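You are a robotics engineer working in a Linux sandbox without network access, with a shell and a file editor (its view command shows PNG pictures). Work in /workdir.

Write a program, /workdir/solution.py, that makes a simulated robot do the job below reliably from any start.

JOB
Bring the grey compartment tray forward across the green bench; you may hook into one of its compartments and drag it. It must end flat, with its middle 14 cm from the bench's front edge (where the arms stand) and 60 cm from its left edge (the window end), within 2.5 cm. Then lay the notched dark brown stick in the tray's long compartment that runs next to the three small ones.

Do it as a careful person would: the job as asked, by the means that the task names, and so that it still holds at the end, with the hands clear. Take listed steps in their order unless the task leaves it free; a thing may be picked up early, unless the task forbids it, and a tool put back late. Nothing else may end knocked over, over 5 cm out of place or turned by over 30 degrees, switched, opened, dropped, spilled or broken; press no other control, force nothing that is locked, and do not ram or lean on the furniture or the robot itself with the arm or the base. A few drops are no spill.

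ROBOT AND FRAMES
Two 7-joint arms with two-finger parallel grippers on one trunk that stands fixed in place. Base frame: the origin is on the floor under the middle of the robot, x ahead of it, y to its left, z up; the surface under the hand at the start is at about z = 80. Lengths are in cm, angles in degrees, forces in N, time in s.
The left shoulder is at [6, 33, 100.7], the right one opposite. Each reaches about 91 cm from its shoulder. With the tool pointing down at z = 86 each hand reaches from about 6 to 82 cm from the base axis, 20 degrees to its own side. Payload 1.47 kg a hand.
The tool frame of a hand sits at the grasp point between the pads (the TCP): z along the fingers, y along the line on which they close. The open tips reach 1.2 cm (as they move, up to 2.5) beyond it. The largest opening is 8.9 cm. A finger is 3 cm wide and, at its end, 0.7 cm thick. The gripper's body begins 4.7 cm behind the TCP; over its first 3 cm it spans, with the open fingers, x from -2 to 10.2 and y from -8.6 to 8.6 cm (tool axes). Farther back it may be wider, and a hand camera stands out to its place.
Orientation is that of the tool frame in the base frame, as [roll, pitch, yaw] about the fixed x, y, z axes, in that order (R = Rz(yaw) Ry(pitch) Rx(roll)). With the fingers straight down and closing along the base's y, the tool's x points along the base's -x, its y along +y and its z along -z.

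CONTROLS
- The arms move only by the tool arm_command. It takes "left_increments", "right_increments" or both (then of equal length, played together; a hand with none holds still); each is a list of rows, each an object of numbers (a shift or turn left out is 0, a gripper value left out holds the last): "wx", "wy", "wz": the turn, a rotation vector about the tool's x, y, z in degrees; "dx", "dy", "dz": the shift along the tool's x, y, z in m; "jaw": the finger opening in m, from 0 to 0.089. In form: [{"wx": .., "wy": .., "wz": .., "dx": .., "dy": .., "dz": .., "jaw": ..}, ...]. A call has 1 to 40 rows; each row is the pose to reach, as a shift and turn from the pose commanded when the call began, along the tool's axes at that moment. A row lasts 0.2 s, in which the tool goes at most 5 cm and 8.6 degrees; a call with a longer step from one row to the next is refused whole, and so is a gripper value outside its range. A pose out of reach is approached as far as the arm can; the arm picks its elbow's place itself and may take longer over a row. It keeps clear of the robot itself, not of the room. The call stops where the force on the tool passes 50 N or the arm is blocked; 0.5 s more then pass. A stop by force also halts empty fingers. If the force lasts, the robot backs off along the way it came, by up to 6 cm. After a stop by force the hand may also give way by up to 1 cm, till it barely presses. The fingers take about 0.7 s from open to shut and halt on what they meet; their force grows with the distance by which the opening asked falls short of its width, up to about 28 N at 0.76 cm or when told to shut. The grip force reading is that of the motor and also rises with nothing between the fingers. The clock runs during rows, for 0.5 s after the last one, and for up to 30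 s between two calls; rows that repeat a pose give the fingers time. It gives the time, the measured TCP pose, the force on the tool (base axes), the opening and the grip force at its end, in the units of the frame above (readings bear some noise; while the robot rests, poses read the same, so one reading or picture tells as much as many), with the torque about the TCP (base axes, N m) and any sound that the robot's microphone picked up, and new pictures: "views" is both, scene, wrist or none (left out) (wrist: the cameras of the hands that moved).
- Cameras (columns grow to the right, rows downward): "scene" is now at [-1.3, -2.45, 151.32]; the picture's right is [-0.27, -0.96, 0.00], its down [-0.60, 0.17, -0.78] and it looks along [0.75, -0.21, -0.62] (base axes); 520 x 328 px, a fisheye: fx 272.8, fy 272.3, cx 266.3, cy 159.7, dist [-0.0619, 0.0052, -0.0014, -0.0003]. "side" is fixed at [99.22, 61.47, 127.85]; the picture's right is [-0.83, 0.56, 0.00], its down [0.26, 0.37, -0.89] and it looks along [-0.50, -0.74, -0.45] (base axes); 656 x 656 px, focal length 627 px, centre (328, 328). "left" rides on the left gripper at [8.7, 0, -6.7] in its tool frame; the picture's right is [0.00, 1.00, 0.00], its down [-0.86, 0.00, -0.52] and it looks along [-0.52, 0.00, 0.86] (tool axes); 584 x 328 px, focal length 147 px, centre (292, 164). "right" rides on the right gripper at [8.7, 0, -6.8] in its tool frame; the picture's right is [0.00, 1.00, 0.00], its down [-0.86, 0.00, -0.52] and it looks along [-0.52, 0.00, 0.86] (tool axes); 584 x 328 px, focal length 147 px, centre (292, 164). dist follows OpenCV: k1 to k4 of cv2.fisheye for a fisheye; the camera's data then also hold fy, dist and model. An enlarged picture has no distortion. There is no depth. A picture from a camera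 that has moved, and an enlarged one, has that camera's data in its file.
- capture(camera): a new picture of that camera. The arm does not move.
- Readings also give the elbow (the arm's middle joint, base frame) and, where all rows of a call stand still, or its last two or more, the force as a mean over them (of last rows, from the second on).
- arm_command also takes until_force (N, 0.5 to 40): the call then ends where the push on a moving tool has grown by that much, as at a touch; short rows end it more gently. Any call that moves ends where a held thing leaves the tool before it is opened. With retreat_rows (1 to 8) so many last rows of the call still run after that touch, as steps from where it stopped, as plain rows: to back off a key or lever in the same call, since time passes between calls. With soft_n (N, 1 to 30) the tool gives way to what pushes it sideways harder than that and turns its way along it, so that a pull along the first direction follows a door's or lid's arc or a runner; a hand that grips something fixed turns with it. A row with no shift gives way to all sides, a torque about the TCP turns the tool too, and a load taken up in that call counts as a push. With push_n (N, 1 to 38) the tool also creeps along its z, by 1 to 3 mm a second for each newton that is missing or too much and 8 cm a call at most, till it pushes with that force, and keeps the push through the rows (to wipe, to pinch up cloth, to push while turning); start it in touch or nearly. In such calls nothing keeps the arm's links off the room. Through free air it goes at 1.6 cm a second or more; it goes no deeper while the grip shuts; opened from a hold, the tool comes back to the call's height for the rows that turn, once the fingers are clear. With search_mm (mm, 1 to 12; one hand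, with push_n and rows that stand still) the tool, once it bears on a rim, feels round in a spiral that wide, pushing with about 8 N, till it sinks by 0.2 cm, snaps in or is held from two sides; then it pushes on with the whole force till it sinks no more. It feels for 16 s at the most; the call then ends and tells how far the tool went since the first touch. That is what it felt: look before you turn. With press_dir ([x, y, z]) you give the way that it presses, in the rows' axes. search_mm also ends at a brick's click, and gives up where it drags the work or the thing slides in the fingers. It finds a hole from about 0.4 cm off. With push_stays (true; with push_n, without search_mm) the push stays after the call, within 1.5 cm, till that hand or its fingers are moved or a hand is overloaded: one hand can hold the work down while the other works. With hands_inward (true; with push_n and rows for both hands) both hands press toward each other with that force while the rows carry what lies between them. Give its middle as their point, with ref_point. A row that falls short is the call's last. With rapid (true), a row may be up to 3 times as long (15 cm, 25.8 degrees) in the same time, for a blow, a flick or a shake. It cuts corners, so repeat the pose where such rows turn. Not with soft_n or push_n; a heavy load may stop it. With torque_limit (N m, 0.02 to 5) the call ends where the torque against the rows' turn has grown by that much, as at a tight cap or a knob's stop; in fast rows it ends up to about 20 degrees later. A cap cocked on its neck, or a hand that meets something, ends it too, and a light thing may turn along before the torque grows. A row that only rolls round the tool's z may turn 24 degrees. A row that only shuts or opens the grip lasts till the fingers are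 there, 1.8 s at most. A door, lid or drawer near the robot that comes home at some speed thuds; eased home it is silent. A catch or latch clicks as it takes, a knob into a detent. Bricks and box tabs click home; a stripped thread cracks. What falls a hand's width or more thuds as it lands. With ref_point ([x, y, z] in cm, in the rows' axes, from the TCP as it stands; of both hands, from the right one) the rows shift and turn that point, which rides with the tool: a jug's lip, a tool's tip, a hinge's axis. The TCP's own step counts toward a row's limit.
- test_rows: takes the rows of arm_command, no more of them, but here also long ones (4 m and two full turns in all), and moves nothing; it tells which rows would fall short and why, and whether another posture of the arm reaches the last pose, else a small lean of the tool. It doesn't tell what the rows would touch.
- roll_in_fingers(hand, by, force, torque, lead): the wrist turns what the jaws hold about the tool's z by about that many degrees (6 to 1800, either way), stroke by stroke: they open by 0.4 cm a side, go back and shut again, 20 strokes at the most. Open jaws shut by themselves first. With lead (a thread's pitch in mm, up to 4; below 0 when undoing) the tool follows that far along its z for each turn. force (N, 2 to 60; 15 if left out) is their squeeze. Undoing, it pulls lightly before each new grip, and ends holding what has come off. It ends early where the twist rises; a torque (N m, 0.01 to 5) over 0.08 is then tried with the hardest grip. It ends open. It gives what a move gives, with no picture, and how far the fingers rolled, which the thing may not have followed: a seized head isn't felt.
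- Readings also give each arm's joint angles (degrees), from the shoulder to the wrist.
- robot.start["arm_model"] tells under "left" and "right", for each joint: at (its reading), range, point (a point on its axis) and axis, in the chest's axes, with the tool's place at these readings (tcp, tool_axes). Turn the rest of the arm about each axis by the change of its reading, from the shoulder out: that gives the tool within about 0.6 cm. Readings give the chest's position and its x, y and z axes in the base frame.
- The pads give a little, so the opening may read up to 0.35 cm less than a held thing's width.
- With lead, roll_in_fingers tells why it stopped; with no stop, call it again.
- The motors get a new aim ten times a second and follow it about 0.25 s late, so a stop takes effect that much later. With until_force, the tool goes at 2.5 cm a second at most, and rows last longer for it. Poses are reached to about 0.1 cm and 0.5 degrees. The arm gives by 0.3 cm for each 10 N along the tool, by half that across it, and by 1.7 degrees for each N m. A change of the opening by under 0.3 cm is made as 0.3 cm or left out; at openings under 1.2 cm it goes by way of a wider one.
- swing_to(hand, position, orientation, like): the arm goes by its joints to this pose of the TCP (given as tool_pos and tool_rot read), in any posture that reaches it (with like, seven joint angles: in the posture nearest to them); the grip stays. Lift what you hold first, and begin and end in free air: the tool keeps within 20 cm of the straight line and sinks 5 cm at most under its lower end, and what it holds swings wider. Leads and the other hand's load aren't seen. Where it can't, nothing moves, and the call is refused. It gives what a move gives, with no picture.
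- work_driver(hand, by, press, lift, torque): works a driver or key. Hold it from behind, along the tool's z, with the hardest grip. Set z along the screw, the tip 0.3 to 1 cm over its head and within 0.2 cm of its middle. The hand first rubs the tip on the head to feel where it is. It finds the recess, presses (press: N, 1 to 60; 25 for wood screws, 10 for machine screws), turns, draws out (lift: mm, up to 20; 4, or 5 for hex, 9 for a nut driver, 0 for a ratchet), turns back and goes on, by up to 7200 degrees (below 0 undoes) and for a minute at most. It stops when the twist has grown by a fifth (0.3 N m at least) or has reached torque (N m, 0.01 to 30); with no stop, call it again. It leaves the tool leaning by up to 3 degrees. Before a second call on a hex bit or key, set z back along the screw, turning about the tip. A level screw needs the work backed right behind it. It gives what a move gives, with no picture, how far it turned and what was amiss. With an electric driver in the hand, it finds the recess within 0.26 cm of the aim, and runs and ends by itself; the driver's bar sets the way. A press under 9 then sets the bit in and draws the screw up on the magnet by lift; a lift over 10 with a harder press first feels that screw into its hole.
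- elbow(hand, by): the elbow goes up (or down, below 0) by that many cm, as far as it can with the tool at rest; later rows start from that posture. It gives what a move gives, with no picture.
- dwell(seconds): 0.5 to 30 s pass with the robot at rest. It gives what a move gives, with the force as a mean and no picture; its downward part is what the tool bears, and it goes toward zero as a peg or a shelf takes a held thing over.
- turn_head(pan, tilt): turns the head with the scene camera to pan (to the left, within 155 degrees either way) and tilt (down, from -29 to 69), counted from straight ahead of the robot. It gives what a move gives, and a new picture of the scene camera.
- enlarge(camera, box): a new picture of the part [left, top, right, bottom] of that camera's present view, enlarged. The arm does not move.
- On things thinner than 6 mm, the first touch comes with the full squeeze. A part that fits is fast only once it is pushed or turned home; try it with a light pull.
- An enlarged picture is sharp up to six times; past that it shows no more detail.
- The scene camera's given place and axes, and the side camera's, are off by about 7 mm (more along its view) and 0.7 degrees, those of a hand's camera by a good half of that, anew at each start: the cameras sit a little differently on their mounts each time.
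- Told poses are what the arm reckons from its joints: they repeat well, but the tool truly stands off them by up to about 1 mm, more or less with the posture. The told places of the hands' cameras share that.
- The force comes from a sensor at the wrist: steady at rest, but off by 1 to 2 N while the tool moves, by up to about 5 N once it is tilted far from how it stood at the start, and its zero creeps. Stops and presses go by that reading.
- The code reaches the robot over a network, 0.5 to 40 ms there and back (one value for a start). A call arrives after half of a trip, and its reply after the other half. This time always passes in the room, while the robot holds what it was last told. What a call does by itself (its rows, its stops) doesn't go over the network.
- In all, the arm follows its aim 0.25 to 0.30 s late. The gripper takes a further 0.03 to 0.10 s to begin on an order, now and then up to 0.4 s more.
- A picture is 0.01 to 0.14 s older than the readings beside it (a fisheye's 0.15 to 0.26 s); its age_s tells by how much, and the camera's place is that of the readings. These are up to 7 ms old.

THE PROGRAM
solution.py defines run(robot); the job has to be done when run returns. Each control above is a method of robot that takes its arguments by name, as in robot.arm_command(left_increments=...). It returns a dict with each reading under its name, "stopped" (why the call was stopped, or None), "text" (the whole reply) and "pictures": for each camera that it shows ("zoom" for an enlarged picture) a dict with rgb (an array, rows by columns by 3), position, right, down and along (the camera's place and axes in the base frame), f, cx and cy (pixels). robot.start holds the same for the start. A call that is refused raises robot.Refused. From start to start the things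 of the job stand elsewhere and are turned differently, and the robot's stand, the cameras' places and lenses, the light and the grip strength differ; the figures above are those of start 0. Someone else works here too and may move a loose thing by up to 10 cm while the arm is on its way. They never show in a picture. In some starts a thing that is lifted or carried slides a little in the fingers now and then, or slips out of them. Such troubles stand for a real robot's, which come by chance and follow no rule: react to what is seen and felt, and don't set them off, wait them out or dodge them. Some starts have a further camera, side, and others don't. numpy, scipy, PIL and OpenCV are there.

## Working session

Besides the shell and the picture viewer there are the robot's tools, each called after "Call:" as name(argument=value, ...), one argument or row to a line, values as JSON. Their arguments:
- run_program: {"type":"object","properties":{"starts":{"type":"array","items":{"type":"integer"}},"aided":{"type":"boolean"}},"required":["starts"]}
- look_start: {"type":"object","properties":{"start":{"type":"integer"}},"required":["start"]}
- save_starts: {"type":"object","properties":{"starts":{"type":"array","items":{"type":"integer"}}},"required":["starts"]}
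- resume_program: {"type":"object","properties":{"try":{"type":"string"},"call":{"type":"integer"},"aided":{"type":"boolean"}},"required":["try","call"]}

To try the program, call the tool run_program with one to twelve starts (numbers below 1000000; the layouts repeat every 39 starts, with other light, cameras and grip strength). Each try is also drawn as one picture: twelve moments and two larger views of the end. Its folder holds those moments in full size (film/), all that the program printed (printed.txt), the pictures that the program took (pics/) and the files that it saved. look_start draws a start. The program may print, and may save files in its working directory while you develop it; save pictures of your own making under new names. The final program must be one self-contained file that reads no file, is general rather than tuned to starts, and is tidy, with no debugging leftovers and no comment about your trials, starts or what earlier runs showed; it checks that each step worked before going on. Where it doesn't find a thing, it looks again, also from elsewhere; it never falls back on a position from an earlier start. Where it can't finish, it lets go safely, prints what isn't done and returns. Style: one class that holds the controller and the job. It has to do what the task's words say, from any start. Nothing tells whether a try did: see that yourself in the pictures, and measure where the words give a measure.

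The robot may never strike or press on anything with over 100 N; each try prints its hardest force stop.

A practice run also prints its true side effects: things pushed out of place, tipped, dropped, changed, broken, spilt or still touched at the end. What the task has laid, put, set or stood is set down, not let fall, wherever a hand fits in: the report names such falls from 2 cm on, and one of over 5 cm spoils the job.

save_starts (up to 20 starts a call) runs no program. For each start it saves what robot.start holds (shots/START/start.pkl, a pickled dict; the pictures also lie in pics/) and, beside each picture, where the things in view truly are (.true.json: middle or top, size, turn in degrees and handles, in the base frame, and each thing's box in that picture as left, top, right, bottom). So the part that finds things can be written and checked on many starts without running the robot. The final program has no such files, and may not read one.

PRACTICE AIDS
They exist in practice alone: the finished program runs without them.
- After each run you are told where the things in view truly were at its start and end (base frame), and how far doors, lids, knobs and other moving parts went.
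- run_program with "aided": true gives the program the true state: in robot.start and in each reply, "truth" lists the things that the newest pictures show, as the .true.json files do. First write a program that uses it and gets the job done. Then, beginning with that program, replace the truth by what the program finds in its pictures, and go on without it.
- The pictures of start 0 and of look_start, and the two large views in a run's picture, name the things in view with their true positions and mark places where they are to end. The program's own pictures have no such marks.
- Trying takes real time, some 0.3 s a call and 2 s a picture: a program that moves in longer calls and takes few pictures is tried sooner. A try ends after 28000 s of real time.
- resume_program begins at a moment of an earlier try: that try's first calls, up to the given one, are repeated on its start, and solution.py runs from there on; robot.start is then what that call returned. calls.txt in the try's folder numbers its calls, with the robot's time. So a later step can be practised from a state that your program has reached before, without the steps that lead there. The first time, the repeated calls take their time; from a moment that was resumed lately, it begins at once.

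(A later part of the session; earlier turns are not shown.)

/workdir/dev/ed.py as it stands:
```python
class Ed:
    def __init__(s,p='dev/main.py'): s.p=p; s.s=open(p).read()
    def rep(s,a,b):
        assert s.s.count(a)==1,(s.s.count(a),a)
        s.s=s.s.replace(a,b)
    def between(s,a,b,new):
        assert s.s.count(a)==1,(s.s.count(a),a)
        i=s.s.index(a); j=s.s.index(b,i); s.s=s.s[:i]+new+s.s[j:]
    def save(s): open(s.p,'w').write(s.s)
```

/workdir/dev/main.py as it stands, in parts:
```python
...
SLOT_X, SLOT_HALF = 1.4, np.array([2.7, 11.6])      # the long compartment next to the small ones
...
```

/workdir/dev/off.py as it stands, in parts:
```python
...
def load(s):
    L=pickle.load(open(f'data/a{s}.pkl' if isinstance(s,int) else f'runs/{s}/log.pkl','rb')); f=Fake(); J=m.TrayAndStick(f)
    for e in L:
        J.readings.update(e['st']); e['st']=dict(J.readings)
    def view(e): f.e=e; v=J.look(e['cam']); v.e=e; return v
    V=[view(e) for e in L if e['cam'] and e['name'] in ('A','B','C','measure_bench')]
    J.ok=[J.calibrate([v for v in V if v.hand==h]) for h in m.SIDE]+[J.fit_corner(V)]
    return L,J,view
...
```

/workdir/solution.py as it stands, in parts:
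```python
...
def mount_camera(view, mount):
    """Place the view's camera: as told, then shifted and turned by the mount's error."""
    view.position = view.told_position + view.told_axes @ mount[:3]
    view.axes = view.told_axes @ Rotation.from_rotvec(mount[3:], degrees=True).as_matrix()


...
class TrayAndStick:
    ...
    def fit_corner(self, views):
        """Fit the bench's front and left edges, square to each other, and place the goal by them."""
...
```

```bash
cd /workdir; python3 - <<'E'
import sys; sys.path.insert(0,'dev')
from ed import Ed
e=Ed()
e.rep("SLOT_X, SLOT_HALF = 1.4, np.array([2.7, 11.6])","SLOT_X, SLOT_HALF = 1.4, np.array([2.7, 12.3])")
e.rep("along[np.abs(along) < SLOT_HALF[1]]), -1)","along[np.abs(along) < SLOT_HALF[1] - 0.7]), -1)")
e.rep("count = int(np.linalg.norm((target - start)[:3]) / 2) + 1","count = min(int(np.linalg.norm((target - start)[:3]) / 0.3) + 1, 40)")
e.save()
E
cat dev/ana.py; cat dev/rec.py; cat dev/mk.sh; ls runs | tr '\n' ' '
```

```text
"""summary of recorded runs: python3 dev/ana.py 009"""
import sys,glob,pickle,re; sys.path[:0]=['dev','.']
import numpy as np, main as m
from trace import pose
np.set_printoptions(suppress=True,linewidth=220,precision=2)
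TR,ST='drawer tray','notched wooden stick'
for pre in sys.argv[1:]:
  for d in sorted(glob.glob(f'runs/{pre}*'),key=lambda d:int(re.findall(r'\d+',d)[-1])):
    try: L=pickle.load(open(d+'/log.pkl','rb'))
    except Exception as x: print(d,'no log'); continue
    out=[]; last={}; held=False; te=[]; se=[]
    for i,e in enumerate(L[:-1]):
        st=e['st']; N=L[i+1]['J']
        if 'move<drag_tray' in e['name']: last.pop(TR,None)
        if e['J']['holder']: last.pop(ST,None)
        for n in(TR,ST):
            if n in e['fresh']:
                c=np.array(e['T'][n]['centre'])
                if n in last and np.linalg.norm(c-last[n][0])>.6: out.append(f"{n[-5:]} moved {(c-last[n][0])[:2]} in {last[n][1]}..{i}({e['name'][:20]})")
                last[n]=(c,i)
        if e['cam'] and N['tray'] is not None and TR in e['fresh'] and (e['J']['tray'] is None or (N['tray']!=e['J']['tray']).any()):
            te.append((np.abs(N['tray'][:2]-e['T'][TR]['centre'][:2]).max(),i))
        if e['cam'] and N['stick'] is not None and ST in e['fresh'] and (e['J']['stick'] is None or (N['stick']!=e['J']['stick']).any()):
            se.append((np.linalg.norm(N['stick'][:2]-e['T'][ST]['centre'][:2]),i))
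        if not e['cam']:
            h=[h for h in m.SIDE if h+'_increments' in e['kw']]
            if 'feel_to<set_down' in e['name']: out.append(f"lay{h[0][0]}@{pose(st,h[0])[2]:.2f}")
            elif st.get('stopped'): out.append(f"STOP{i}({e['name'][:22]}) {st['stopped'][-28:]}")
            if 'out of reach' in st.get('text',''): out.append(f"OOR{i}")
    T=L[-1]['T']; s=''
    if TR in T and ST in T:
        g=np.array(T['green bench front strip']['top'][:2])+[.5,15]; t=np.r_[T[TR]['centre'][:2],T[TR]['yaw']+90]
        s=f"miss {np.linalg.norm(t[:2]-g):.1f} stick {m.to_tray(t,np.array(T[ST]['centre']))} z{T[ST]['centre'][2]} terr {max(te,default=(0,0))[0]:.2f}@{max(te,default=(0,0))[1]} serr {max(se,default=(0,0))[0]:.2f}@{max(se,default=(0,0))[1]}"
    print(d[5:],len(L),'surveys',sum(e['name']=='survey' for e in L)//2,s,'|','; '.join(out))


# ---------------- dev recorder
import pickle as _pk, sys as _sys, time as _time
class _Rec:
    def __init__(s, robot):
        s._r=robot; s.start=robot.start; s.Refused=robot.Refused; s.log=[]; s.T={}; s.J=None; s.clock=0
        s._up(robot.start)
    def _up(s,rep):
        for t in rep.get('truth',[]) or []: s.T[t['name']]=t
        s.clock=rep.get('clock',s.clock)
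    def _stack(s):
        f=_sys._getframe(2); out=[]
        while f is not None:
            if 'self' in f.f_locals and f.f_locals['self'] is s.J: out.append(f.f_code.co_name)
            f=f.f_back
        return '<'.join(n for n in out if n not in('run','next_step','look','command','<listcomp>','look_with_both'))
    def _state(s):
        J=s.J
        return dict(tray=None if J.tray is None else np.array(J.tray),stick=None if J.stick is None else np.array(J.stick),goal=J.goal,corner=J.corner,inward=J.inward,mount={k:v.copy() for k,v in J.mount.items()},holder=J.holder,clutter=J.clutter)
    def _add(s,rep,**kw):
        s._up(rep)
        s.log.append(dict(name=s._stack(),T=dict(s.T),fresh=[t['name'] for t in rep.get('truth',[]) or []],J=s._state(),st={k:v for k,v in rep.items() if k not in('pictures','arm_model','truth')},**kw))
        return rep
    def capture(s,camera):
        rep=s._r.capture(camera=camera); return s._add(rep,cam=camera,pic=rep['pictures'][camera])
    def arm_command(s,**kw):
        return s._add(s._r.arm_command(**kw),cam=None,kw=kw)
    def __getattr__(s,n):
        f=getattr(s._r,n)
        return lambda **kw: s._add(f(**kw),cam=None,kw=dict(kw,call=n))
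def run(robot):
    r=_Rec(robot); r.J=TrayAndStick(r)
    try:
        if '_prelude' in globals(): _prelude(r,r.J)
        r.J.run()
    finally:
        r.log.append(dict(name='end',T=dict(r.T),fresh=[],J=r._state(),st={},cam=None,kw={}))
        _pk.dump(r.log,open('log.pkl','wb')); print('clock',r.clock,'calls',len(r.log),'cpu',round(_time.process_time(),1))
#!/bin/bash
# dev build: main + optional prelude + recorder
cd /workdir; cat dev/main.py $1 dev/rec.py > solution.py
002_start0 003_start0 004_start0 005_start0 006_start1 006_start13 006_start16 006_start18 006_start2 006_start3 006_start6 006_start9 007_start0 008_start0 008_start1 008_start2 008_start3 009_start10 009_start11 009_start4 009_start5 009_start6 009_start7 009_start8 009_start9 010_start12 010_start13 010_start14 010_start15 010_start16 010_start17 010_start18 010_start19 010_start5 011_start39 011_start40 011_start41 011_start46 011_start48 011_start49 
```

```bash
cd /workdir; python3 dev/trace.py 011_start49 44 130 | cut -c1-170
```

```text
44 0 PIC  right
45 55 mv move<survey l[ 56.   17.  110.    0.   24.1] g8.9 r[ 56.  -17.  110.    0.   23.9] g8.8
46 0 PIC survey left
47 0 PIC survey right tray=[46.2 10.3 -0.7] true[46.2 10.2 81.8],-1,0 stick=[47.3 -4.3 80.5 -3.   0. ] true[47.6 -4.4 80.9],179,0
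48 58 mv move<approach<inspect_stick<pick_stick l[ 46.   45.1 104.   -0.1  -0.1] g8.9 r[45.3 -4.3 92.9 -2.9  0.1] g8.8
49 0 PIC inspect_stick<pick_stick right stick=[47.5 -4.4 80.5 -0.5  0. ] true[47.6 -4.4 80.9],179,0
50 60 mv move<approach<inspect_stick<pick_stick l[ 46.1  45.  104.   -0.1  -0.2] g8.9 r[39.3 -4.  93.1 -3.  19.8] g8.8
51 0 PIC inspect_stick<pick_stick right tray=[46.   9.9 -0.8] true[46.2 10.2 81.8],-1,0 stick=[47.4 -4.4 80.5 -0.4  0. ] true[47.6 -4.4 80.9],179,0
52 63 mv move<make_room<pick_stick l[ 56.1  17.  110.    0.1  24.2] g8.9 r[ 56.  -16.9 110.1   0.1  24. ] g8.8
53 0 PIC make_room<pick_stick left
54 0 PIC make_room<pick_stick right
55 66 mv move<approach<take_divider<drag_tray<make_room<p l[40.5 14.1 90.8 -0.7 19.9] g8.9 r[ 45.8 -44.9 103.8  -0.1   0. ] g8.8
56 67 mv set_jaw<take_divider<drag_tray<make_room<pick_st l[40.5 14.1 90.9 -0.7 19.9] g3.5
57 0 PIC take_divider<drag_tray<make_room<pick_stick left tray=[46.2 10.2 -1. ] true[46.2 10.2 81.8],-1,0
58 68 mv move<take_divider<drag_tray<make_room<pick_stick l[40.7 14.3 87.4 -1.1 19.9] g3.5
59 70 mv feel_to<take_divider<drag_tray<make_room<pick_st l[40.7 14.4 83.9 -1.2 19.9] g3.5
60 72 mv set_jaw<take_divider<drag_tray<make_room<pick_st l[40.8 14.4 83.9 -1.1 19.9] g0.4
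61 0 PIC take_divider<drag_tray<make_room<pick_stick left tray=[46.2 10.3 -1.3] true[46.2 10.3 81.8],-1,0
62 73 mv move<drag_tray<make_room<pick_stick l[40.7 18.4 83.9 -0.9 20.2] g0.4
63 0 PIC drag_tray<make_room<pick_stick left tray=[46.1 14.3 -1.2] true[46.2 14.3 81.8],-1,0
64 75 mv move<drag_tray<make_room<pick_stick l[40.7 20.  84.  -1.  20.1] g0.4
65 0 PIC drag_tray<make_room<pick_stick left tray=[46.1 15.8 -1.5] true[46.2 15.8 81.8],-1,0
66 76 mv set_jaw<drag_tray<make_room<pick_stick l[40.7 20.  84.1 -1.  20.4] g2.0
67 78 mv move<rise<drag_tray<make_room<pick_stick l[40.8 20.  92.1 -1.  20.1] g2.0
68 80 mv move<survey l[ 56.1  17.  110.    0.1  23.8] g8.9 r[ 56.1 -16.9 110.   -0.3  24. ] g8.8
69 0 PIC survey left
70 0 PIC survey right tray=[46.2 15.9 -0.8] true[46.2 15.8 81.8],-1,0 stick=[47.3 -4.4 80.5 -3.4  0. ] true[47.6 -4.4 80.9],179,0
71 84 mv move<approach<inspect_stick<pick_stick l[ 46.   45.  104.1  -0.1   0.2] g8.9 r[45.3 -4.3 92.9 -3.3  0.2] g8.8
72 0 PIC inspect_stick<pick_stick right stick=[47.5 -4.4 80.5 -1.   0. ] true[47.6 -4.4 80.9],179,0
73 85 mv move<pick_stick r[47.5 -4.5 85.7 -1.2 -0.2] g4.5
74 87 mv feel_to<pick_stick r[47.4 -4.5 82.7 -0.7  0.1] g4.5
75 0 PIC stick_between_fingers<pick_stick right
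76 88 mv set_jaw<pick_stick r[47.4 -4.5 82.7 -0.7  0.1] g2.0
77 90 mv move<lift_stick<pick_stick r[47.5 -4.5 87.2 -0.7  0.1] g2.0
78 92 mv move<lay_aside r[ 48.  -13.   87.1  -0.7  -0.2] g2.0
79 94 mv feel_to<set_down<lay_aside r[ 48.  -12.9  82.7  -0.8   0.2] g2.0 STOP stopped in row 3 (right hand): the force
80 96 mv set_jaw<set_down<lay_aside r[ 48.  -12.9  82.7  -0.8   0.1] g2.4
81 98 mv move<set_down<lay_aside r[ 48.  -12.9  89.2  -0.8   0. ] g2.4
82 100 mv move<survey l[ 56.   16.9 110.    0.2  23.9] g8.9 r[ 56.  -17.  110.   -0.2  24. ] g8.9
83 0 PIC survey left
84 0 PIC survey right tray=[46.2 15.9 -0.9] true[46.2 15.8 81.8],-1,0 stick=[ 47.9 -12.8  80.5  -3.    0. ] true[ 48.2 -12.9  80.9],179,0
85 103 mv move<approach<take_divider<drag_tray l[40.7 20.2 90.9 -0.8 20.4] g8.9 r[ 46.1 -45.1 103.9   0.1   0.1] g8.9
86 105 mv set_jaw<take_divider<drag_tray l[40.8 20.2 90.9 -0.8 20.4] g3.5
87 0 PIC take_divider<drag_tray left tray=[46.2 15.8 -1.3] true[46.2 15.8 81.8],-1,0
88 106 mv move<take_divider<drag_tray l[40.7 20.1 87.4 -1.3 19.6] g3.5
89 108 mv feel_to<take_divider<drag_tray l[40.8 20.1 84.  -1.8 20. ] g3.5
90 109 mv set_jaw<take_divider<drag_tray l[40.8 20.1 83.9 -1.2 20. ] g0.4
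91 0 PIC take_divider<drag_tray left tray=[46.2 15.9 -1.5] true[46.1 15.9 81.8],-1,0
92 111 mv move<drag_tray l[40.7 14.1 84.  -1.3 20. ] g0.4
93 0 PIC drag_tray left tray=[46.  10.  -1.6] true[46.  10.  81.8],-1,0
94 112 mv set_jaw<drag_tray l[40.7 14.1 84.  -1.3 20. ] g2.0
95 114 mv move<rise<drag_tray l[40.6 14.2 92.  -1.4 20.1] g2.0
96 117 mv move<survey l[ 56.   17.1 110.   -0.3  24. ] g8.9 r[ 56.  -17.  109.9  -0.1  23.8] g8.9
97 0 PIC survey left
98 0 PIC survey right tray=[46.  10.1 -1.2] true[46.  10.  81.8],-1,0 stick=[ 47.9 -12.8  80.5  -3.6   0. ] true[ 48.2 -12.9  80.9],179,0
99 120 mv move<approach<inspect_stick<pick_stick l[ 45.9  44.9 103.9   0.1   0.1] g8.9 r[ 46.  -12.8  93.   -3.7   0.1] g8.9
100 0 PIC inspect_stick<pick_stick right stick=[ 48.  -13.   80.5  -1.4   0. ] true[ 48.2 -12.9  80.9],179,0
101 122 mv move<pick_stick r[ 48.  -13.   85.7  -1.    0.1] g4.5
102 123 mv feel_to<pick_stick r[ 48.  -13.   82.7  -1.5   0.1] g4.5
103 0 PIC stick_between_fingers<pick_stick right
104 125 mv set_jaw<pick_stick r[ 48.  -13.   82.6  -1.5   0.1] g2.0
105 126 mv move<lift_stick<pick_stick r[ 48.1 -13.   87.2  -1.5   0.1] g2.0
106 130 mv move<lay_in_tray r[47.  -8.1 87.3 88.  -0.2] g0.0 STOP stopped in row 14 (right hand): the held
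107 131 mv set_jaw<let_go r[47.  -8.2 87.3 88.  -0.2] g2.0
108 132 mv move<rise<let_go r[47.  -8.2 91.2 88.  -0.1] g2.0
109 136 mv move<survey l[ 56.   17.  110.    0.1  23.8] g8.9 r[ 56.  -16.9 110.1   0.1  24.2] g8.9
110 0 PIC survey left
111 0 PIC survey right tray=[46.  10.1 -1.2] true[46.  10.  81.8],-1,0 stick=[46.9 -8.6 80.5 74.4  0. ] true[47.2 -8.7 80.9],257,0
112 140 mv move<approach<inspect_stick<pick_stick l[ 46.1  45.1 104.   -0.3   0.2] g8.9 r[ 46.3 -10.6  92.9  74.3  -0.2] g8.9
113 0 PIC inspect_stick<pick_stick right stick=[47.1 -8.7 80.5 76.8  0. ] true[47.2 -8.7 80.9],257,0
114 141 mv move<approach<inspect_stick<pick_stick l[ 46.   45.  103.9   0.1  -0.2] g8.9 r[ 44.8 -16.4  93.   74.3  20.2] g8.9
115 0 PIC inspect_stick<pick_stick right tray=[46.1  9.9 -1.6] true[46.  10.  81.8],-1,0 stick=[47.1 -8.7 80.5 76.8  0. ] true[47.2 -8.7 80.9],257,0
116 143 mv move<pick_stick r[47.1 -8.7 87.7 77.1  0.2] g4.5
117 146 mv feel_to<pick_stick r[47.  -8.8 82.7 76.5 -0.2] g4.5
118 0 PIC stick_between_fingers<pick_stick right
119 147 mv set_jaw<pick_stick r[47.  -8.8 82.7 76.5 -0.2] g2.0
120 149 mv move<lift_stick<pick_stick r[47.  -8.8 87.2 76.5 -0.5] g2.0
121 150 mv move<lay_in_tray r[47.1 -8.3 87.2 88.5  0.1] g2.0
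122 152 mv move<lay_in_tray r[47.5  6.9 87.2 88.5  0.1] g2.0
123 0 PIC lay_in_tray right tray=[45.8  9.9 -1.5] true[46.  10.  81.8],-1,0
124 154 mv move<lay_in_tray r[47.1  6.9 87.2 88.5  0.1] g2.0
125 156 mv feel_to<set_down<lay_in_tray r[47.1  6.9 83.1 88.5  0.1] g2.0 STOP stopped in row 3 (right hand): the force
126 158 mv set_jaw<set_down<lay_in_tray r[47.1  6.9 83.1 88.5  0.1] g2.5
127 160 mv move<set_down<lay_in_tray r[47.2  6.9 89.2 88.5  0.1] g2.5
128 164 mv move<survey l[ 56.   16.9 110.    0.1  23.8] g8.9 r[ 56.  -16.9 110.1   0.1  23.6] g8.9
129 0 PIC survey left
130 0 PIC survey right tray=[45.9 10.1 -1.5] true[45.9 10.  81.8],-2,0 stick=[ 47.    6.9  80.9 -94.8   0. ] true[47.2  7.  81.3],269,0
```

```bash
cd /workdir; python3 - <<'E'
import sys; sys.path.insert(0,'dev')
from ed import Ed
e=Ed()
e.rep("""            if all(calibrated) and self.fit_corner(views):
                return
        raise RuntimeError("the bench's edges could not be measured")
""","""            if all(calibrated) and self.fit_corner(views):
                return
        if not self.fit_corner(views):
            raise RuntimeError("the bench's edges could not be measured")
""")
e.rep("""        for view in views:
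            mount_camera(view, mount)
        self.mount[views[0].hand] = mount
        return len(pairs) >= 3 and np.count_nonzero(np.abs(fit.fun) < 0.08) > 80
""","""        trusted = len(pairs) >= 3 and np.count_nonzero(np.abs(fit.fun) < 0.08) > 80
        self.mount[views[0].hand] = mount * trusted
        for view in views:
            mount_camera(view, mount * trusted)
        return trusted
""")
e.save()
E
dev/mk.sh dev/scen.py; python3 -c "import ast;ast.parse(open('/workdir/solution.py').read())"
```

```text
(no output)
```

Call:
run_program(
  starts=[50,52,54,55,57,58,79],
  aided=true,
)

```text
start 50: the program ran to its end; ended at 1017 s after 733 calls; force stops 0; side effects: notched wooden stick was let fall 4 cm into its place; picture: runs/012_start50/film.png
truly, at the start (base frame, cm): drawer tray middle [72.9, -1.2, 81.7], turned -90.0 degrees; green bench front strip top [40.5, -5.0, 80.0], turned -90.0 degrees; notched wooden stick middle [46.0, -26.3, 80.9], turned 30.0 degrees; tray top [74.3, -1.2, 80.4], turned -90.0 degrees; lolly stick middle [55.3, 37.5, 80.1], turned -92.0 degrees; hot glue stick middle [62.9, 33.1, 80.3], turned -171.0 degrees; hot glue stick middle [64.7, 31.5, 80.3], turned 177.0 degrees; lolly stick middle [57.5, 39.0, 80.1], turned -87.0 degrees; white motor lead middle [61.4, -30.3, 80.9]; hot glue stick middle [66.7, 32.0, 80.3], turned 4.0 degrees; wired motor middle [62.5, -27.3, 80.8], turned 90.0 degrees; blue motor lead middle [63.3, -30.6, 80.9]; sawn pine block middle [65.0, -43.5, 81.0], turned 5.0 degrees; black push-in terminal middle [70.7, -34.1, 80.9], turned to 0.0 degrees (shut 0.0, open 90.0); battery box switch middle [72.5, -35.0, 83.0], slid to -0.0 (shut 0.0, open 0.8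); hot glue gun middle [79.2, 27.7, 82.0], turned 0.0 degrees
truly, at the end (base frame, cm): drawer tray middle [40.7, 9.6, 81.8], turned -90.0 degrees; green bench front strip top [40.5, -5.0, 80.0], turned -90.0 degrees; notched wooden stick middle [47.7, 7.4, 81.3], turned 1.0 degrees; tray top [42.1, 9.6, 80.4], turned -90.0 degrees; wood offcut middle [58.0, -49.0, 80.5], turned -75.0 degrees; wood offcut middle [56.5, -58.0, 80.5], turned -35.0 degrees; sawn pine block middle [65.0, -43.5, 81.0], turned 5.0 degrees; white motor lead middle [61.4, -30.3, 80.9]; hot glue stick middle [64.7, 31.5, 80.3], turned 177.0 degrees; hot glue stick middle [62.9, 33.1, 80.3], turned -171.0 degrees; blue motor lead middle [63.3, -30.6, 80.9]; lolly stick middle [55.3, 37.5, 80.1], turned -92.0 degrees; hot glue stick middle [66.7, 32.0, 80.3], turned 4.0 degrees; wired motor middle [62.5, -27.3, 80.8], turned 90.0 degrees; red push-in terminal middle [70.7, -35.9, 80.9], turned to 0.0 degrees (shut 0.0, open 90.0); lolly stick middle [57.5, 39.0, 80.1], turned -87.0 degrees
truly, parts that move: black push-in terminal turns from 0 (shut) to 90 (open) degrees: 0 at the start, 0 to 0 on the way, 0 at the end; battery box switch slides from 0 (shut) to 8 (open) mm: -0 at the start, -0 to -0 on the way, -0 at the end; red push-in terminal turns from 0 (shut) to 90 (open) degrees: 0 at the start, 0 to 0 on the way, 0 at the end; glue gun trigger slides from 0 (shut) to 12 (open) mm: -0 at the start, -0 to -0 on the way, -0 at the end
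STAGED (6.8, -2, 0) at 45 [ 7.  -2.2  1.3] 91.0 0
Looking again: the fingers did not get hold of the stick.
Looking again: the fingers did not get hold of the stick.
Looking again: the fingers did not get hold of the stick.
Looking again: the fingers did not get hold of the stick.
Looking again: the fingers did not get hold of the stick.
Looking again: the fingers did not get hold of the stick.
Looking again: the fingers did not get hold of the stick.
Looking again: the fingers did not get hold of the stick.
Looking again: the fingers did not get hold of the stick.
Looking again: the fingers did not get hold of the stick.
Looking again: the fingers did not get hold of the stick.
Looking again: the fingers did not get hold of the stick.
Looking again: the fingers did not get hold of the stick.
Looking again: the fingers did not get hold of the stick.
Looking again: the fingers did not get hold of the stick.
Looking again: the fingers did not get hold of the stick.
Not done: the stick was not seen lying in the long compartment.
clock 1016.6 calls 734 cpu 37.4

start 52: the program ran to its end; ended at 89 s after 67 calls; force stops 0; side effects: none; picture: runs/012_start52/film.png
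truly, at the start (base frame, cm): drawer tray middle [77.3, 8.2, 81.7], turned -90.0 degrees; green bench front strip top [45.5, 0.0, 80.0], turned -90.0 degrees; notched wooden stick middle [57.6, -16.5, 80.9], turned 57.0 degrees; tray top [78.7, 8.2, 80.4], turned -90.0 degrees; wired motor middle [67.5, -22.3, 80.8], turned 90.0 degrees; wood offcut middle [63.0, -44.0, 80.5], turned -75.0 degrees; sawn pine block middle [70.0, -38.5, 81.0], turned 5.0 degrees; battery box switch middle [77.5, -30.0, 83.0], slid to -0.0 (shut 0.0, open 0.8)
truly, at the end (base frame, cm): drawer tray middle [46.3, 14.9, 81.8], turned -89.0 degrees; green bench front strip top [45.5, 0.0, 80.0], turned -90.0 degrees; notched wooden stick middle [47.7, 11.9, 81.3], turned 1.0 degrees; tray top [47.7, 14.9, 80.4], turned -89.0 degrees; wired motor middle [67.5, -22.3, 80.8], turned 90.0 degrees; battery box switch middle [77.5, -30.0, 83.0], slid to -0.0 (shut 0.0, open 0.8); rechargeable block battery middle [80.0, -30.0, 83.8], turned -90.0 degrees; hot glue stick middle [69.7, 36.5, 80.3], turned 177.0 degrees; hot glue stick middle [67.9, 38.1, 80.3], turned -171.0 degrees; sawn pine block middle [70.0, -38.5, 81.0], turned 5.0 degrees; battery box middle [78.8, -30.0, 81.3], turned -90.0 degrees; hot glue stick middle [71.7, 37.0, 80.3], turned 4.0 degrees; lolly stick middle [60.3, 42.5, 80.1], turned -92.0 degrees; wood offcut middle [63.0, -44.0, 80.5], turned -75.0 degrees; lolly stick middle [62.5, 44.0, 80.1], turned -87.0 degrees; hot glue stick middle [80.0, 38.1, 82.0], turned 0.0 degrees
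truly, parts that move: battery box switch slides from 0 (shut) to 8 (open) mm: -0 at the start, -0 to -0 on the way, -0 at the end; red push-in terminal turns from 0 (shut) to 90 (open) degrees: 0 at the start, 0 to 0 on the way, 0 at the end; glue gun trigger slides from 0 (shut) to 12 (open) mm: -0 at the start, -0 to -0 on the way, -0 at the end; glue gun switch slides from 0 (shut) to 8 (open) mm: 8 at the start, 8 to 8 on the way, 8 at the end
STAGED (1.4, -2, 45) at 45 [ 1.6 -2.   4.1] 46.0 0
Done: the tray stands 0.3 cm from its place and the stick lies in it.
clock 88.9 calls 68 cpu 5.0

start 54: the program ran to its end; ended at 94 s after 72 calls; force stops 0; side effects: none; picture: runs/012_start54/film.png
truly, at the start (base frame, cm): drawer tray middle [75.9, 7.8, 81.7], turned -90.0 degrees; green bench front strip top [50.5, 5.0, 80.0], turned -90.0 degrees; notched wooden stick middle [62.7, -16.1, 80.9], turned 79.0 degrees; tray top [77.3, 7.8, 80.4], turned -90.0 degrees; white motor lead middle [71.4, -20.3, 80.9]; wired motor middle [72.5, -17.3, 80.8], turned 90.0 degrees; blue motor lead middle [73.3, -20.6, 80.9]; wood offcut middle [68.0, -39.0, 80.5], turned -75.0 degrees; lolly stick middle [65.3, 47.5, 80.1], turned -92.0 degrees; sawn pine block middle [75.0, -33.5, 81.0], turned 5.0 degrees
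truly, at the end (base frame, cm): drawer tray middle [51.1, 19.8, 81.8], turned -90.0 degrees; green bench front strip top [50.5, 5.0, 80.0], turned -90.0 degrees; notched wooden stick middle [52.3, 19.1, 81.3], turned -180.0 degrees; tray top [52.4, 19.8, 80.4], turned -90.0 degrees; white motor lead middle [71.4, -20.3, 80.9]; wired motor middle [72.5, -17.3, 80.8], turned 90.0 degrees; blue motor lead middle [73.3, -20.6, 80.9]; sawn pine block middle [75.0, -33.5, 81.0], turned 5.0 degrees; battery box switch middle [82.5, -25.0, 83.0], slid to -0.0 (shut 0.0, open 0.8); wood offcut middle [68.0, -39.0, 80.5], turned -75.0 degrees; black push-in terminal middle [80.7, -24.1, 80.9], turned to 0.0 degrees (shut 0.0, open 90.0); red push-in terminal middle [80.7, -25.9, 80.9], turned to 0.0 degrees (shut 0.0, open 90.0); rechargeable block battery middle [85.0, -25.0, 83.8], turned -90.0 degrees; battery box middle [83.8, -25.0, 81.3], turned -90.0 degrees; hot glue stick middle [74.7, 41.5, 80.3], turned 177.0 degrees; hot glue stick middle [72.9, 43.1, 80.3], turned -171.0 degrees
truly, parts that move: red push-in terminal turns from 0 (shut) to 90 (open) degrees: 0 at the start, 0 to 0 on the way, 0 at the end; black push-in terminal turns from 0 (shut) to 90 (open) degrees: 0 at the start, 0 to 0 on the way, 0 at the end; battery box switch slides from 0 (shut) to 8 (open) mm: -0 at the start, -0 to -0 on the way, -0 at the end; glue gun trigger slides from 0 (shut) to 12 (open) mm: -0 at the start, -0 to -0 on the way, -0 at the end; wired motor shaft turns from 0 (shut) to 360 (open) degrees: 0 at the start, 0 to 0 on the way, 0 at the end
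STAGED (-5.5, 0, 0) at 45 [-5.7  0.1  4.1] 270.0 0
Done: the tray stands 0.1 cm from its place and the stick lies in it.
clock 93.9 calls 73 cpu 5.1

start 55: the program ran to its end; ended at 237 s after 188 calls; force stops 0; side effects: none; picture: runs/012_start55/film.png
truly, at the start (base frame, cm): drawer tray middle [78.3, 3.7, 81.7], turned -90.0 degrees; green bench front strip top [45.5, 5.0, 80.0], turned -90.0 degrees; notched wooden stick middle [57.7, -11.9, 80.9], turned 37.0 degrees; tray top [79.7, 3.7, 80.4], turned -90.0 degrees; wired motor middle [67.5, -17.3, 80.8], turned 90.0 degrees; wood offcut middle [63.0, -39.0, 80.5], turned -75.0 degrees; sawn pine block middle [70.0, -33.5, 81.0], turned 5.0 degrees; black push-in terminal middle [75.7, -24.1, 80.9], turned to 0.0 degrees (shut 0.0, open 90.0); red push-in terminal middle [75.7, -25.9, 80.9], turned to 0.0 degrees (shut 0.0, open 90.0); lolly stick middle [60.3, 47.5, 80.1], turned -92.0 degrees; rechargeable block battery middle [80.0, -25.0, 83.8], turned -90.0 degrees; hot glue stick middle [67.9, 43.1, 80.3], turned -171.0 degrees; hot glue stick middle [69.7, 41.5, 80.3], turned 177.0 degrees; battery box middle [78.8, -25.0, 81.3], turned -90.0 degrees; lolly stick middle [62.5, 49.0, 80.1], turned -87.0 degrees; wood offcut middle [61.5, -48.0, 80.5], turned -35.0 degrees
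truly, at the end (base frame, cm): drawer tray middle [46.0, 20.0, 81.8], turned -90.0 degrees; green bench front strip top [45.5, 5.0, 80.0], turned -90.0 degrees; notched wooden stick middle [47.3, 16.8, 81.3], turned 0.0 degrees; tray top [47.4, 20.0, 80.4], turned -90.0 degrees; wired motor middle [67.5, -17.3, 80.8], turned 90.0 degrees; black push-in terminal middle [75.7, -24.1, 80.9], turned to 0.0 degrees (shut 0.0, open 90.0); red push-in terminal middle [75.7, -25.9, 80.9], turned to 0.0 degrees (shut 0.0, open 90.0); sawn pine block middle [70.0, -33.5, 81.0], turned 5.0 degrees; rechargeable block battery middle [80.0, -25.0, 83.8], turned -90.0 degrees; battery box middle [78.8, -25.0, 81.3], turned -90.0 degrees; wood offcut middle [63.0, -39.0, 80.5], turned -75.0 degrees; hot glue stick middle [69.7, 41.5, 80.3], turned 177.0 degrees; hot glue stick middle [67.9, 43.1, 80.3], turned -171.0 degrees; medium push-on pulley middle [97.1, -21.1, 105.5], turned -90.0 degrees; hot glue stick middle [71.7, 42.0, 80.3], turned 4.0 degrees; push-on toy wheel middle [97.1, -10.4, 105.5], turned -90.0 degrees
truly, parts that move: black push-in terminal turns from 0 (shut) to 90 (open) degrees: 0 at the start, 0 to 0 on the way, 0 at the end; red push-in terminal turns from 0 (shut) to 90 (open) degrees: 0 at the start, 0 to 0 on the way, 0 at the end; bottom second parts cabinet drawer slides from 0 (shut) to 125 (open) mm: 0 at the start, 0 to 0 on the way, 0 at the end; bottom left parts cabinet drawer slides from 0 (shut) to 125 (open) mm: 0 at the start, 0 to 0 on the way, 0 at the end; glue gun trigger slides from 0 (shut) to 12 (open) mm: -0 at the start, -0 to -0 on the way, -0 at the end; battery box switch slides from 0 (shut) to 8 (open) mm: -0 at the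 start, -0 to -0 on the way, -0 at the end
STAGED (-11.9, -3, 0) at 45 [-12.   -3.3   0.9] 90.0 0
Looking again: the stick slipped out of the fingers.
Done: the tray stands 0.1 cm from its place and the stick lies in it.
clock 236.6 calls 189 cpu 13.2

start 57: the program crashed; ended at 100 s after 68 calls; force stops 0; side effects: none; picture: runs/012_start57/film.png
truly, at the start (base frame, cm): drawer tray middle [78.9, 1.8, 81.7], turned -90.0 degrees; green bench front strip top [50.5, 0.0, 80.0], turned -90.0 degrees; notched wooden stick middle [57.0, -26.1, 80.9], turned 17.0 degrees; tray top [80.3, 1.8, 80.4], turned -90.0 degrees; white motor lead middle [71.4, -25.3, 80.9]; wired motor middle [72.5, -22.3, 80.8], turned 90.0 degrees; blue motor lead middle [73.3, -25.6, 80.9]; lolly stick middle [65.3, 42.5, 80.1], turned -92.0 degrees; wood offcut middle [68.0, -44.0, 80.5], turned -75.0 degrees; hot glue stick middle [72.9, 38.1, 80.3], turned -171.0 degrees; hot glue stick middle [74.7, 36.5, 80.3], turned 177.0 degrees
truly, at the end (base frame, cm): drawer tray middle [50.9, 15.2, 81.8], turned -90.0 degrees; green bench front strip top [50.5, 0.0, 80.0], turned -90.0 degrees; notched wooden stick middle [66.9, -5.7, 80.9], turned 0.0 degrees; tray top [52.3, 15.2, 80.4], turned -90.0 degrees; wired motor middle [72.5, -22.3, 80.8], turned 90.0 degrees; white motor lead middle [71.4, -25.3, 80.9]; blue motor lead middle [73.3, -25.6, 80.9]; black push-in terminal middle [80.7, -29.1, 80.9], turned to 0.0 degrees (shut 0.0, open 90.0); battery box switch middle [82.5, -30.0, 83.0], slid to -0.0 (shut 0.0, open 0.8); red push-in terminal middle [80.7, -30.9, 80.9], turned to 0.0 degrees (shut 0.0, open 90.0); battery box middle [83.8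, -30.0, 81.3], turned -90.0 degrees; rechargeable block battery middle [85.0, -30.0, 83.8], turned -90.0 degrees; wood offcut middle [68.0, -44.0, 80.5], turned -75.0 degrees; sawn pine block middle [75.0, -38.5, 81.0], turned 5.0 degrees; art brush middle [98.5, 6.0, 80.5], turned 86.0 degrees; sanding block middle [71.0, -63.0, 81.5], turned -10.0 degrees
truly, parts that move: red push-in terminal turns from 0 (shut) to 90 (open) degrees: 0 at the start, 0 to 0 on the way, 0 at the end; black push-in terminal turns from 0 (shut) to 90 (open) degrees: 0 at the start, 0 to 0 on the way, 0 at the end; battery box switch slides from 0 (shut) to 8 (open) mm: -0 at the start, -0 to -0 on the way, -0 at the end; glue gun trigger slides from 0 (shut) to 12 (open) mm: -0 at the start, -0 to -0 on the way, -0 at the end; wired motor shaft turns from 0 (shut) to 360 (open) degrees: 0 at the start, 0 to 0 on the way, 0 at the end
clock 100.0 calls 69 cpu 4.9
Traceback (most recent call last):
  File "solution.py", line 974, in _prelude
    if J.pick_stick():
       ~~~~~~~~~~~~^^
  File "solution.py", line 834, in pick_stick
    self.move({hand: raised(self.pose(hand), 7.0)}, step=2.0, jaw=grasp.opening, slack=3.0)
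    ~~~~~~~~~^^^^^^^^^^^^^^^^^^^^^^^^^^^^^^^^^^^^^^^^^^^^^^^^^^^^^^^^^^^^^^^^^^^^^^^^^^^^^^
  File "solution.py", line 260, in move
    raise RuntimeError(f"the {hand} hand fell short of its pose")
RuntimeError: the left hand fell short of its pose

During handling of the above exception, another exception occurred:

Traceback (most recent call last):
  File "solution.py", line 1014, in run
    if '_prelude' in globals(): _prelude(r,r.J)
                                ~~~~~~~~^^^^^^^
  File "solution.py", line 977, in _prelude
    except RuntimeError as x: J.let_go()
                              ~~~~~~~~^^
  File "solution.py", line 922, in let_go
    self.rise(hand, CARRY_Z + 4 - height)
    ~~~~~~~~~^^^^^^^^^^^^^^^^^^^^^^^^^^^^
  File "solution.py", line 273, in rise
    self.move({hand: self.pose(hand) + [0, 0, by, 0, 0]}, step=2.0, slack=3.0)
    ~~~~~~~~~^^^^^^^^^^^^^^^^^^^^^^^^^^^^^^^^^^^^^^^^^^^^^^^^^^^^^^^^^^^^^^^^^
  File "solution.py", line 260, in move
    raise RuntimeError(f"the {hand} hand fell short of its pose")
RuntimeError: the left hand fell short of its pose

start 58: the program ran to its end; ended at 108 s after 84 calls; force stops 0; side effects: none; picture: runs/012_start58/film.png
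truly, at the start (base frame, cm): drawer tray middle [76.5, 9.9, 81.7], turned -90.0 degrees; green bench front strip top [50.5, 0.0, 80.0], turned -90.0 degrees; notched wooden stick middle [56.1, -6.0, 80.9], turned 127.0 degrees; tray top [77.9, 9.9, 80.4], turned -90.0 degrees; lolly stick middle [65.3, 42.5, 80.1], turned -92.0 degrees; lolly stick middle [67.5, 44.0, 80.1], turned -87.0 degrees; hot glue stick middle [72.9, 38.1, 80.3], turned -171.0 degrees; hot glue stick middle [74.7, 36.5, 80.3], turned 177.0 degrees; hot glue stick middle [76.7, 37.0, 80.3], turned 4.0 degrees
truly, at the end (base frame, cm): drawer tray middle [51.0, 15.0, 81.8], turned -90.0 degrees; green bench front strip top [50.5, 0.0, 80.0], turned -90.0 degrees; notched wooden stick middle [51.1, 12.0, 81.3], turned 3.0 degrees; tray top [52.4, 15.0, 80.4], turned -90.0 degrees; white motor lead middle [71.4, -25.3, 80.9]; wired motor middle [72.5, -22.3, 80.8], turned 90.0 degrees; blue motor lead middle [73.3, -25.6, 80.9]; hot glue stick middle [74.7, 36.5, 80.3], turned 177.0 degrees; black push-in terminal middle [80.7, -29.1, 80.9], turned to 0.0 degrees (shut 0.0, open 90.0); hot glue stick middle [72.9, 38.1, 80.3], turned -171.0 degrees; battery box switch middle [82.5, -30.0, 83.0], slid to -0.0 (shut 0.0, open 0.8); lolly stick middle [65.3, 42.5, 80.1], turned -92.0 degrees; red push-in terminal middle [80.7, -30.9, 80.9], turned to 0.0 degrees (shut 0.0, open 90.0); sawn pine block middle [75.0, -38.5, 81.0], turned 5.0 degrees; rechargeable block battery middle [85.0, -30.0, 83.8], turned -90.0 degrees; hot glue stick middle [76.7, 37.0, 80.3], turned 4.0 degrees
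truly, parts that move: red push-in terminal turns from 0 (shut) to 90 (open) degrees: 0 at the start, 0 to 0 on the way, 0 at the end; black push-in terminal turns from 0 (shut) to 90 (open) degrees: 0 at the start, 0 to 0 on the way, 0 at the end; battery box switch slides from 0 (shut) to 8 (open) mm: -0 at the start, -0 to -0 on the way, -0 at the end; glue gun trigger slides from 0 (shut) to 12 (open) mm: -0 at the start, -0 to -0 on the way, -0 at the end
STAGED (-5.5, -8, 90) at 62 [-5.3 -8.   4.2] 181.0 2
Looking again: the stick slipped out of the fingers.
Done: the tray stands 0.1 cm from its place and the stick lies in it.
clock 107.6 calls 85 cpu 6.4

start 79: the program ran to its end; ended at 58 s after 48 calls; force stops 0; side effects: none; picture: runs/012_start79/film.png
truly, at the start (base frame, cm): drawer tray middle [69.1, 3.6, 81.7], turned -90.0 degrees; green bench front strip top [40.5, 0.0, 80.0], turned -90.0 degrees; notched wooden stick middle [52.9, -10.9, 80.9], turned 146.0 degrees; tray top [70.5, 3.6, 80.4], turned -90.0 degrees; wired motor middle [62.5, -22.3, 80.8], turned 90.0 degrees; wood offcut middle [58.0, -44.0, 80.5], turned -75.0 degrees; sawn pine block middle [65.0, -38.5, 81.0], turned 5.0 degrees; battery box switch middle [72.5, -30.0, 83.0], slid to -0.0 (shut 0.0, open 0.8); rechargeable block battery middle [75.0, -30.0, 83.8], turned -90.0 degrees; battery box middle [73.8, -30.0, 81.3], turned -90.0 degrees; wood offcut middle [56.5, -53.0, 80.5], turned -35.0 degrees; lolly stick middle [55.3, 42.5, 80.1], turned -92.0 degrees
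truly, at the end (base frame, cm): drawer tray middle [40.4, 15.3, 81.8], turned -90.0 degrees; green bench front strip top [40.5, 0.0, 80.0], turned -90.0 degrees; notched wooden stick middle [41.6, 7.6, 81.3], turned -180.0 degrees; tray top [41.7, 15.3, 80.4], turned -90.0 degrees; wired motor middle [62.5, -22.3, 80.8], turned 90.0 degrees; battery box switch middle [72.5, -30.0, 83.0], slid to -0.0 (shut 0.0, open 0.8); rechargeable block battery middle [75.0, -30.0, 83.8], turned -90.0 degrees; battery box middle [73.8, -30.0, 81.3], turned -90.0 degrees; push-on toy wheel middle [92.1, -15.4, 105.5], turned -90.0 degrees; hot glue stick middle [64.7, 36.5, 80.3], turned 177.0 degrees; push-on toy wheel middle [92.1, -11.4, 105.5], turned -90.0 degrees; hot glue stick middle [62.9, 38.1, 80.3], turned -171.0 degrees; sawn pine block middle [65.0, -38.5, 81.0], turned 5.0 degrees; hot glue stick middle [66.7, 37.0, 80.3], turned 4.0 degrees; aa battery middle [93.7, -21.7, 113.6], turned 0.0 degrees; bottle top middle [92.1, -4.7, 113.5], turned -90.0 degrees
truly, parts that move: battery box switch slides from 0 (shut) to 8 (open) mm: -0 at the start, -0 to -0 on the way, -0 at the end; red push-in terminal turns from 0 (shut) to 90 (open) degrees: 0 at the start, 0 to 0 on the way, 0 at the end; glue gun trigger slides from 0 (shut) to 12 (open) mm: -0 at the start, -0 to -0 on the way, -0 at the end; black push-in terminal turns from 0 (shut) to 90 (open) degrees: 0 at the start, 0 to 0 on the way, 0 at the end
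STAGED (1.4, -11.8, 0) at 45 [ 1.2 -7.7  1.3] -90.0 0
Done: the tray stands 0.2 cm from its place and the stick lies in it.
clock 57.8 calls 49 cpu 4.0
```

```bash
cd /workdir; python3 dev/trace.py 012_start57 24 70 | cut -c1-200; python3 - <<'E'
import pickle
L=pickle.load(open('runs/012_start57/log.pkl','rb'))
for e in L[-3:-1]: print(e['st']['text'][:900]); print()
E
```

```text
24 30 mv move<drag_tray l[45.2 19.2 84.   0.1 20. ] g0.4
25 0 PIC drag_tray left tray=[50.9 15.3  0.3] true[50.9 15.2 81.8],0,0
26 31 mv set_jaw<drag_tray l[45.3 19.2 84.   0.1 20. ] g2.0
27 33 mv move<rise<drag_tray l[45.3 19.1 92.   0.1 20.1] g2.0
28 35 mv move<survey l[ 56.1  17.1 109.9   0.1  23.6] g8.9 r[ 56.1 -17.  109.8  -0.2  23.8] g8.9
29 0 PIC survey left
30 0 PIC survey right tray=[51.2 15.2  0.1] true[50.9 15.2 81.8],0,0 stick=[ 57.  -25.6  80.5 -74.6   0. ] true[ 57.  -26.1  80.9],107,0
31 40 mv move<approach<inspect_stick<pick_stick l[ 45.9  45.  103.8   0.1   0.2] g8.9 r[ 57.5 -27.6  93.  105.6  -0.1] g8.9
32 0 PIC inspect_stick<pick_stick right stick=[ 57.  -26.   80.5 -73.5   0. ] true[ 57.  -26.1  80.9],107,0
33 41 mv move<pick_stick r[ 57.  -26.   85.7 106.5  -0.1] g4.5
34 44 mv feel_to<pick_stick r[ 57.1 -26.   82.7 106.5  -0.1] g4.5
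35 0 PIC stick_between_fingers<pick_stick right
36 46 mv set_jaw<pick_stick r[ 57.  -26.   82.7 106.5  -0.1] g2.0
37 47 mv move<lift_stick<pick_stick r[ 57.1 -26.   87.2 106.4   0. ] g2.0
38 50 mv move r[62.3 11.1 87.1 90.7  0.2] g2.0 OOR
39 53 mv move<lay_aside<let_go r[66.9 -5.7 87.3 90.7 -0.3] g2.0
40 57 mv feel_to<set_down<lay_aside<let_go r[66.9 -5.7 82.7 90.7  0.2] g2.0 STOP stopped in row 18 (right hand): the forc
41 58 mv set_jaw<set_down<lay_aside<let_go r[66.9 -5.7 82.7 90.7  0.2] g2.5
42 60 mv move<set_down<lay_aside<let_go r[66.9 -5.7 89.2 90.7  0.2] g2.5
43 61 mv move<rise<let_go r[66.9 -5.7 91.2 90.7  0.2] g2.5
44 65 mv move<survey l[ 56.   16.9 110.    0.1  24. ] g8.9 r[ 56.  -16.9 110.1  -0.1  24.2] g8.9
45 0 PIC survey left
46 0 PIC survey right tray=[51.1 15.2  0.2] true[50.9 15.2 81.8],0,0 stick=[ 67.   -5.4  80.5 -90.2   0. ] true[66.9 -5.7 80.9],91,0
47 69 mv move<approach<inspect_stick<pick_stick l[ 46.   45.1 104.   -0.    0.2] g8.9 r[66.9 -7.5 92.8 89.5 -0.4] g8.9
48 0 PIC inspect_stick<pick_stick right stick=[ 66.9  -5.6  80.5 -89.7   0. ] true[66.9 -5.7 80.9],91,0
49 71 mv move<pick_stick r[66.8 -5.6 85.8 90.7  0.2] g4.5
50 73 mv feel_to<pick_stick r[67.  -5.7 82.7 90.2  0.2] g4.5
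51 0 PIC stick_between_fingers<pick_stick right
52 75 mv set_jaw<pick_stick r[66.9 -5.6 82.7 90.2 -0.2] g2.0
53 76 mv move<lift_stick<pick_stick r[66.9 -5.7 87.2 90.2 -0.2] g2.0
54 78 mv move r[62.8 10.4 87.2 90.1  0.2] g2.0 OOR
55 80 mv move<lay_aside<let_go r[67.  -5.7 87.2 90.2 -0.2] g2.0
56 85 mv feel_to<set_down<lay_aside<let_go r[66.9 -5.6 82.7 90.2  0.3] g2.0 STOP stopped in row 17 (right hand): the forc
57 86 mv set_jaw<set_down<lay_aside<let_go r[66.9 -5.6 82.7 90.2  0.3] g2.5
58 88 mv move<set_down<lay_aside<let_go r[66.9 -5.7 89.2 90.2 -0.2] g2.5
59 92 mv move<survey l[ 56.   17.  110.    0.1  24. ] g8.9 r[ 56.  -16.9 110.    0.1  24.2] g8.9
60 0 PIC survey left
61 0 PIC survey right tray=[51.1 15.2  0.1] true[50.9 15.2 81.8],0,0 stick=[ 67.   -5.4  80.5 -90.6   0. ] true[66.9 -5.7 80.9],90,0
62 96 mv move<approach<inspect_stick<pick_stick l[ 66.5  -2.7  93.5 -87.7   1.1] g8.9 r[ 45.9 -45.  103.9   0.1   0. ] g8.9 OOR
63 0 PIC inspect_stick<pick_stick left stick=[ 66.9  -5.5  80.5 -89.7   0. ] true[66.9 -5.7 80.9],90,0
64 98 mv move<pick_stick l[ 66.8  -5.4  85.7 -89.6  -0.2] g4.5
65 98 mv feel_to<pick_stick l[ 66.8  -5.4  85.7 -89.6  -0.2] g4.5 OOR
66 99 mv move<pick_stick l[ 66.7  -5.3  86.2 -89.6  -0.1] g4.5 OOR
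67 100 mv move<rise<let_go l[ 66.5  -5.2  87.  -89.6  -0.1] g4.5 OOR
68 0 mv end 
clock: 99.0
left_tool_pos: [66.72, -5.28, 86.18]
left_tool_rot: [-179.7, 0.1, -89.6]
left_force: [-0.3, 0.3, 0.2]
left_ft_torque: [-0.05, -0.05, -0.01]
left_finger_gap: 4.52
left_grasp_force: 0.0
left_joint angles: [32.5, 70.4, -1.1, 23.8, 0.8, 85.6, -57.5]
left_elbow: [30.81, 17.3, 105.58]
left hand out of reach, approached as far as the arm can: row 1 (row 1: the arm is stretched; short by 0.5 cm and 0.0 degrees)
right_tool_pos: [45.85, -44.95, 103.91]
right_tool_rot: [-179.8, 0.0, 0.1]
right_force: [0.1, -0.1, -0.3]
right_ft_torque: [0.01, 0.02, 0.0]
right_finger_gap: 8.87
right_grasp_force: 0.1
right_joint angles: [50.0, -24.7, -55.9, 117.1, -20.5, 78.1, 1.0]
right_elbow: [3.21, -43.08, 128.59]
left joints allow a turn about the tool's z of: [120.0, -240.0]
chest position: [0.01, -0.0, 100.7]
chest axes: [[1.0, 0.0, 0.0], [0.0, 1.0, 0.0], [0.0, 0.0, 1.0]]
head pan, tilt: [0.7, 52.3]

clock: 100.0
left_tool_pos: [66.53, -5.22, 87.02]
left_tool_rot: [-179.8, 0.1, -89.6]
left_force: [0.0, -0.3, 0.0]
left_ft_torque: [0.03, -0.01, 0.0]
left_finger_gap: 4.52
left_grasp_force: 0.0
left_joint angles: [32.5, 71.4, -0.9, 20.6, 0.7, 88.0, -57.4]
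left_elbow: [30.91, 17.3, 105.1]
left hand out of reach, approached as far as the arm can: row 2 (row 2: the arm is stretched; short by 1.7 cm and 0.0 degrees)
right_tool_pos: [45.85, -44.95, 103.91]
right_tool_rot: [-179.8, 0.0, 0.1]
right_force: [0.2, -0.1, -0.3]
right_ft_torque: [0.03, 0.04, 0.0]
right_finger_gap: 8.87
right_grasp_force: 0.1
right_joint angles: [50.0, -24.7, -55.9, 117.1, -20.5, 78.1, 1.0]
right_elbow: [3.21, -43.08, 128.59]
left joints allow a turn about the tool's z of: [120.0, -240.0]
chest position: [0.01, -0.0, 100.7]
chest axes: [[1.0, 0.0, 0.0], [0.0, 1.0, 0.0], [0.0, 0.0, 1.0]]
head pan, tilt: [0.7, 52.3]
```

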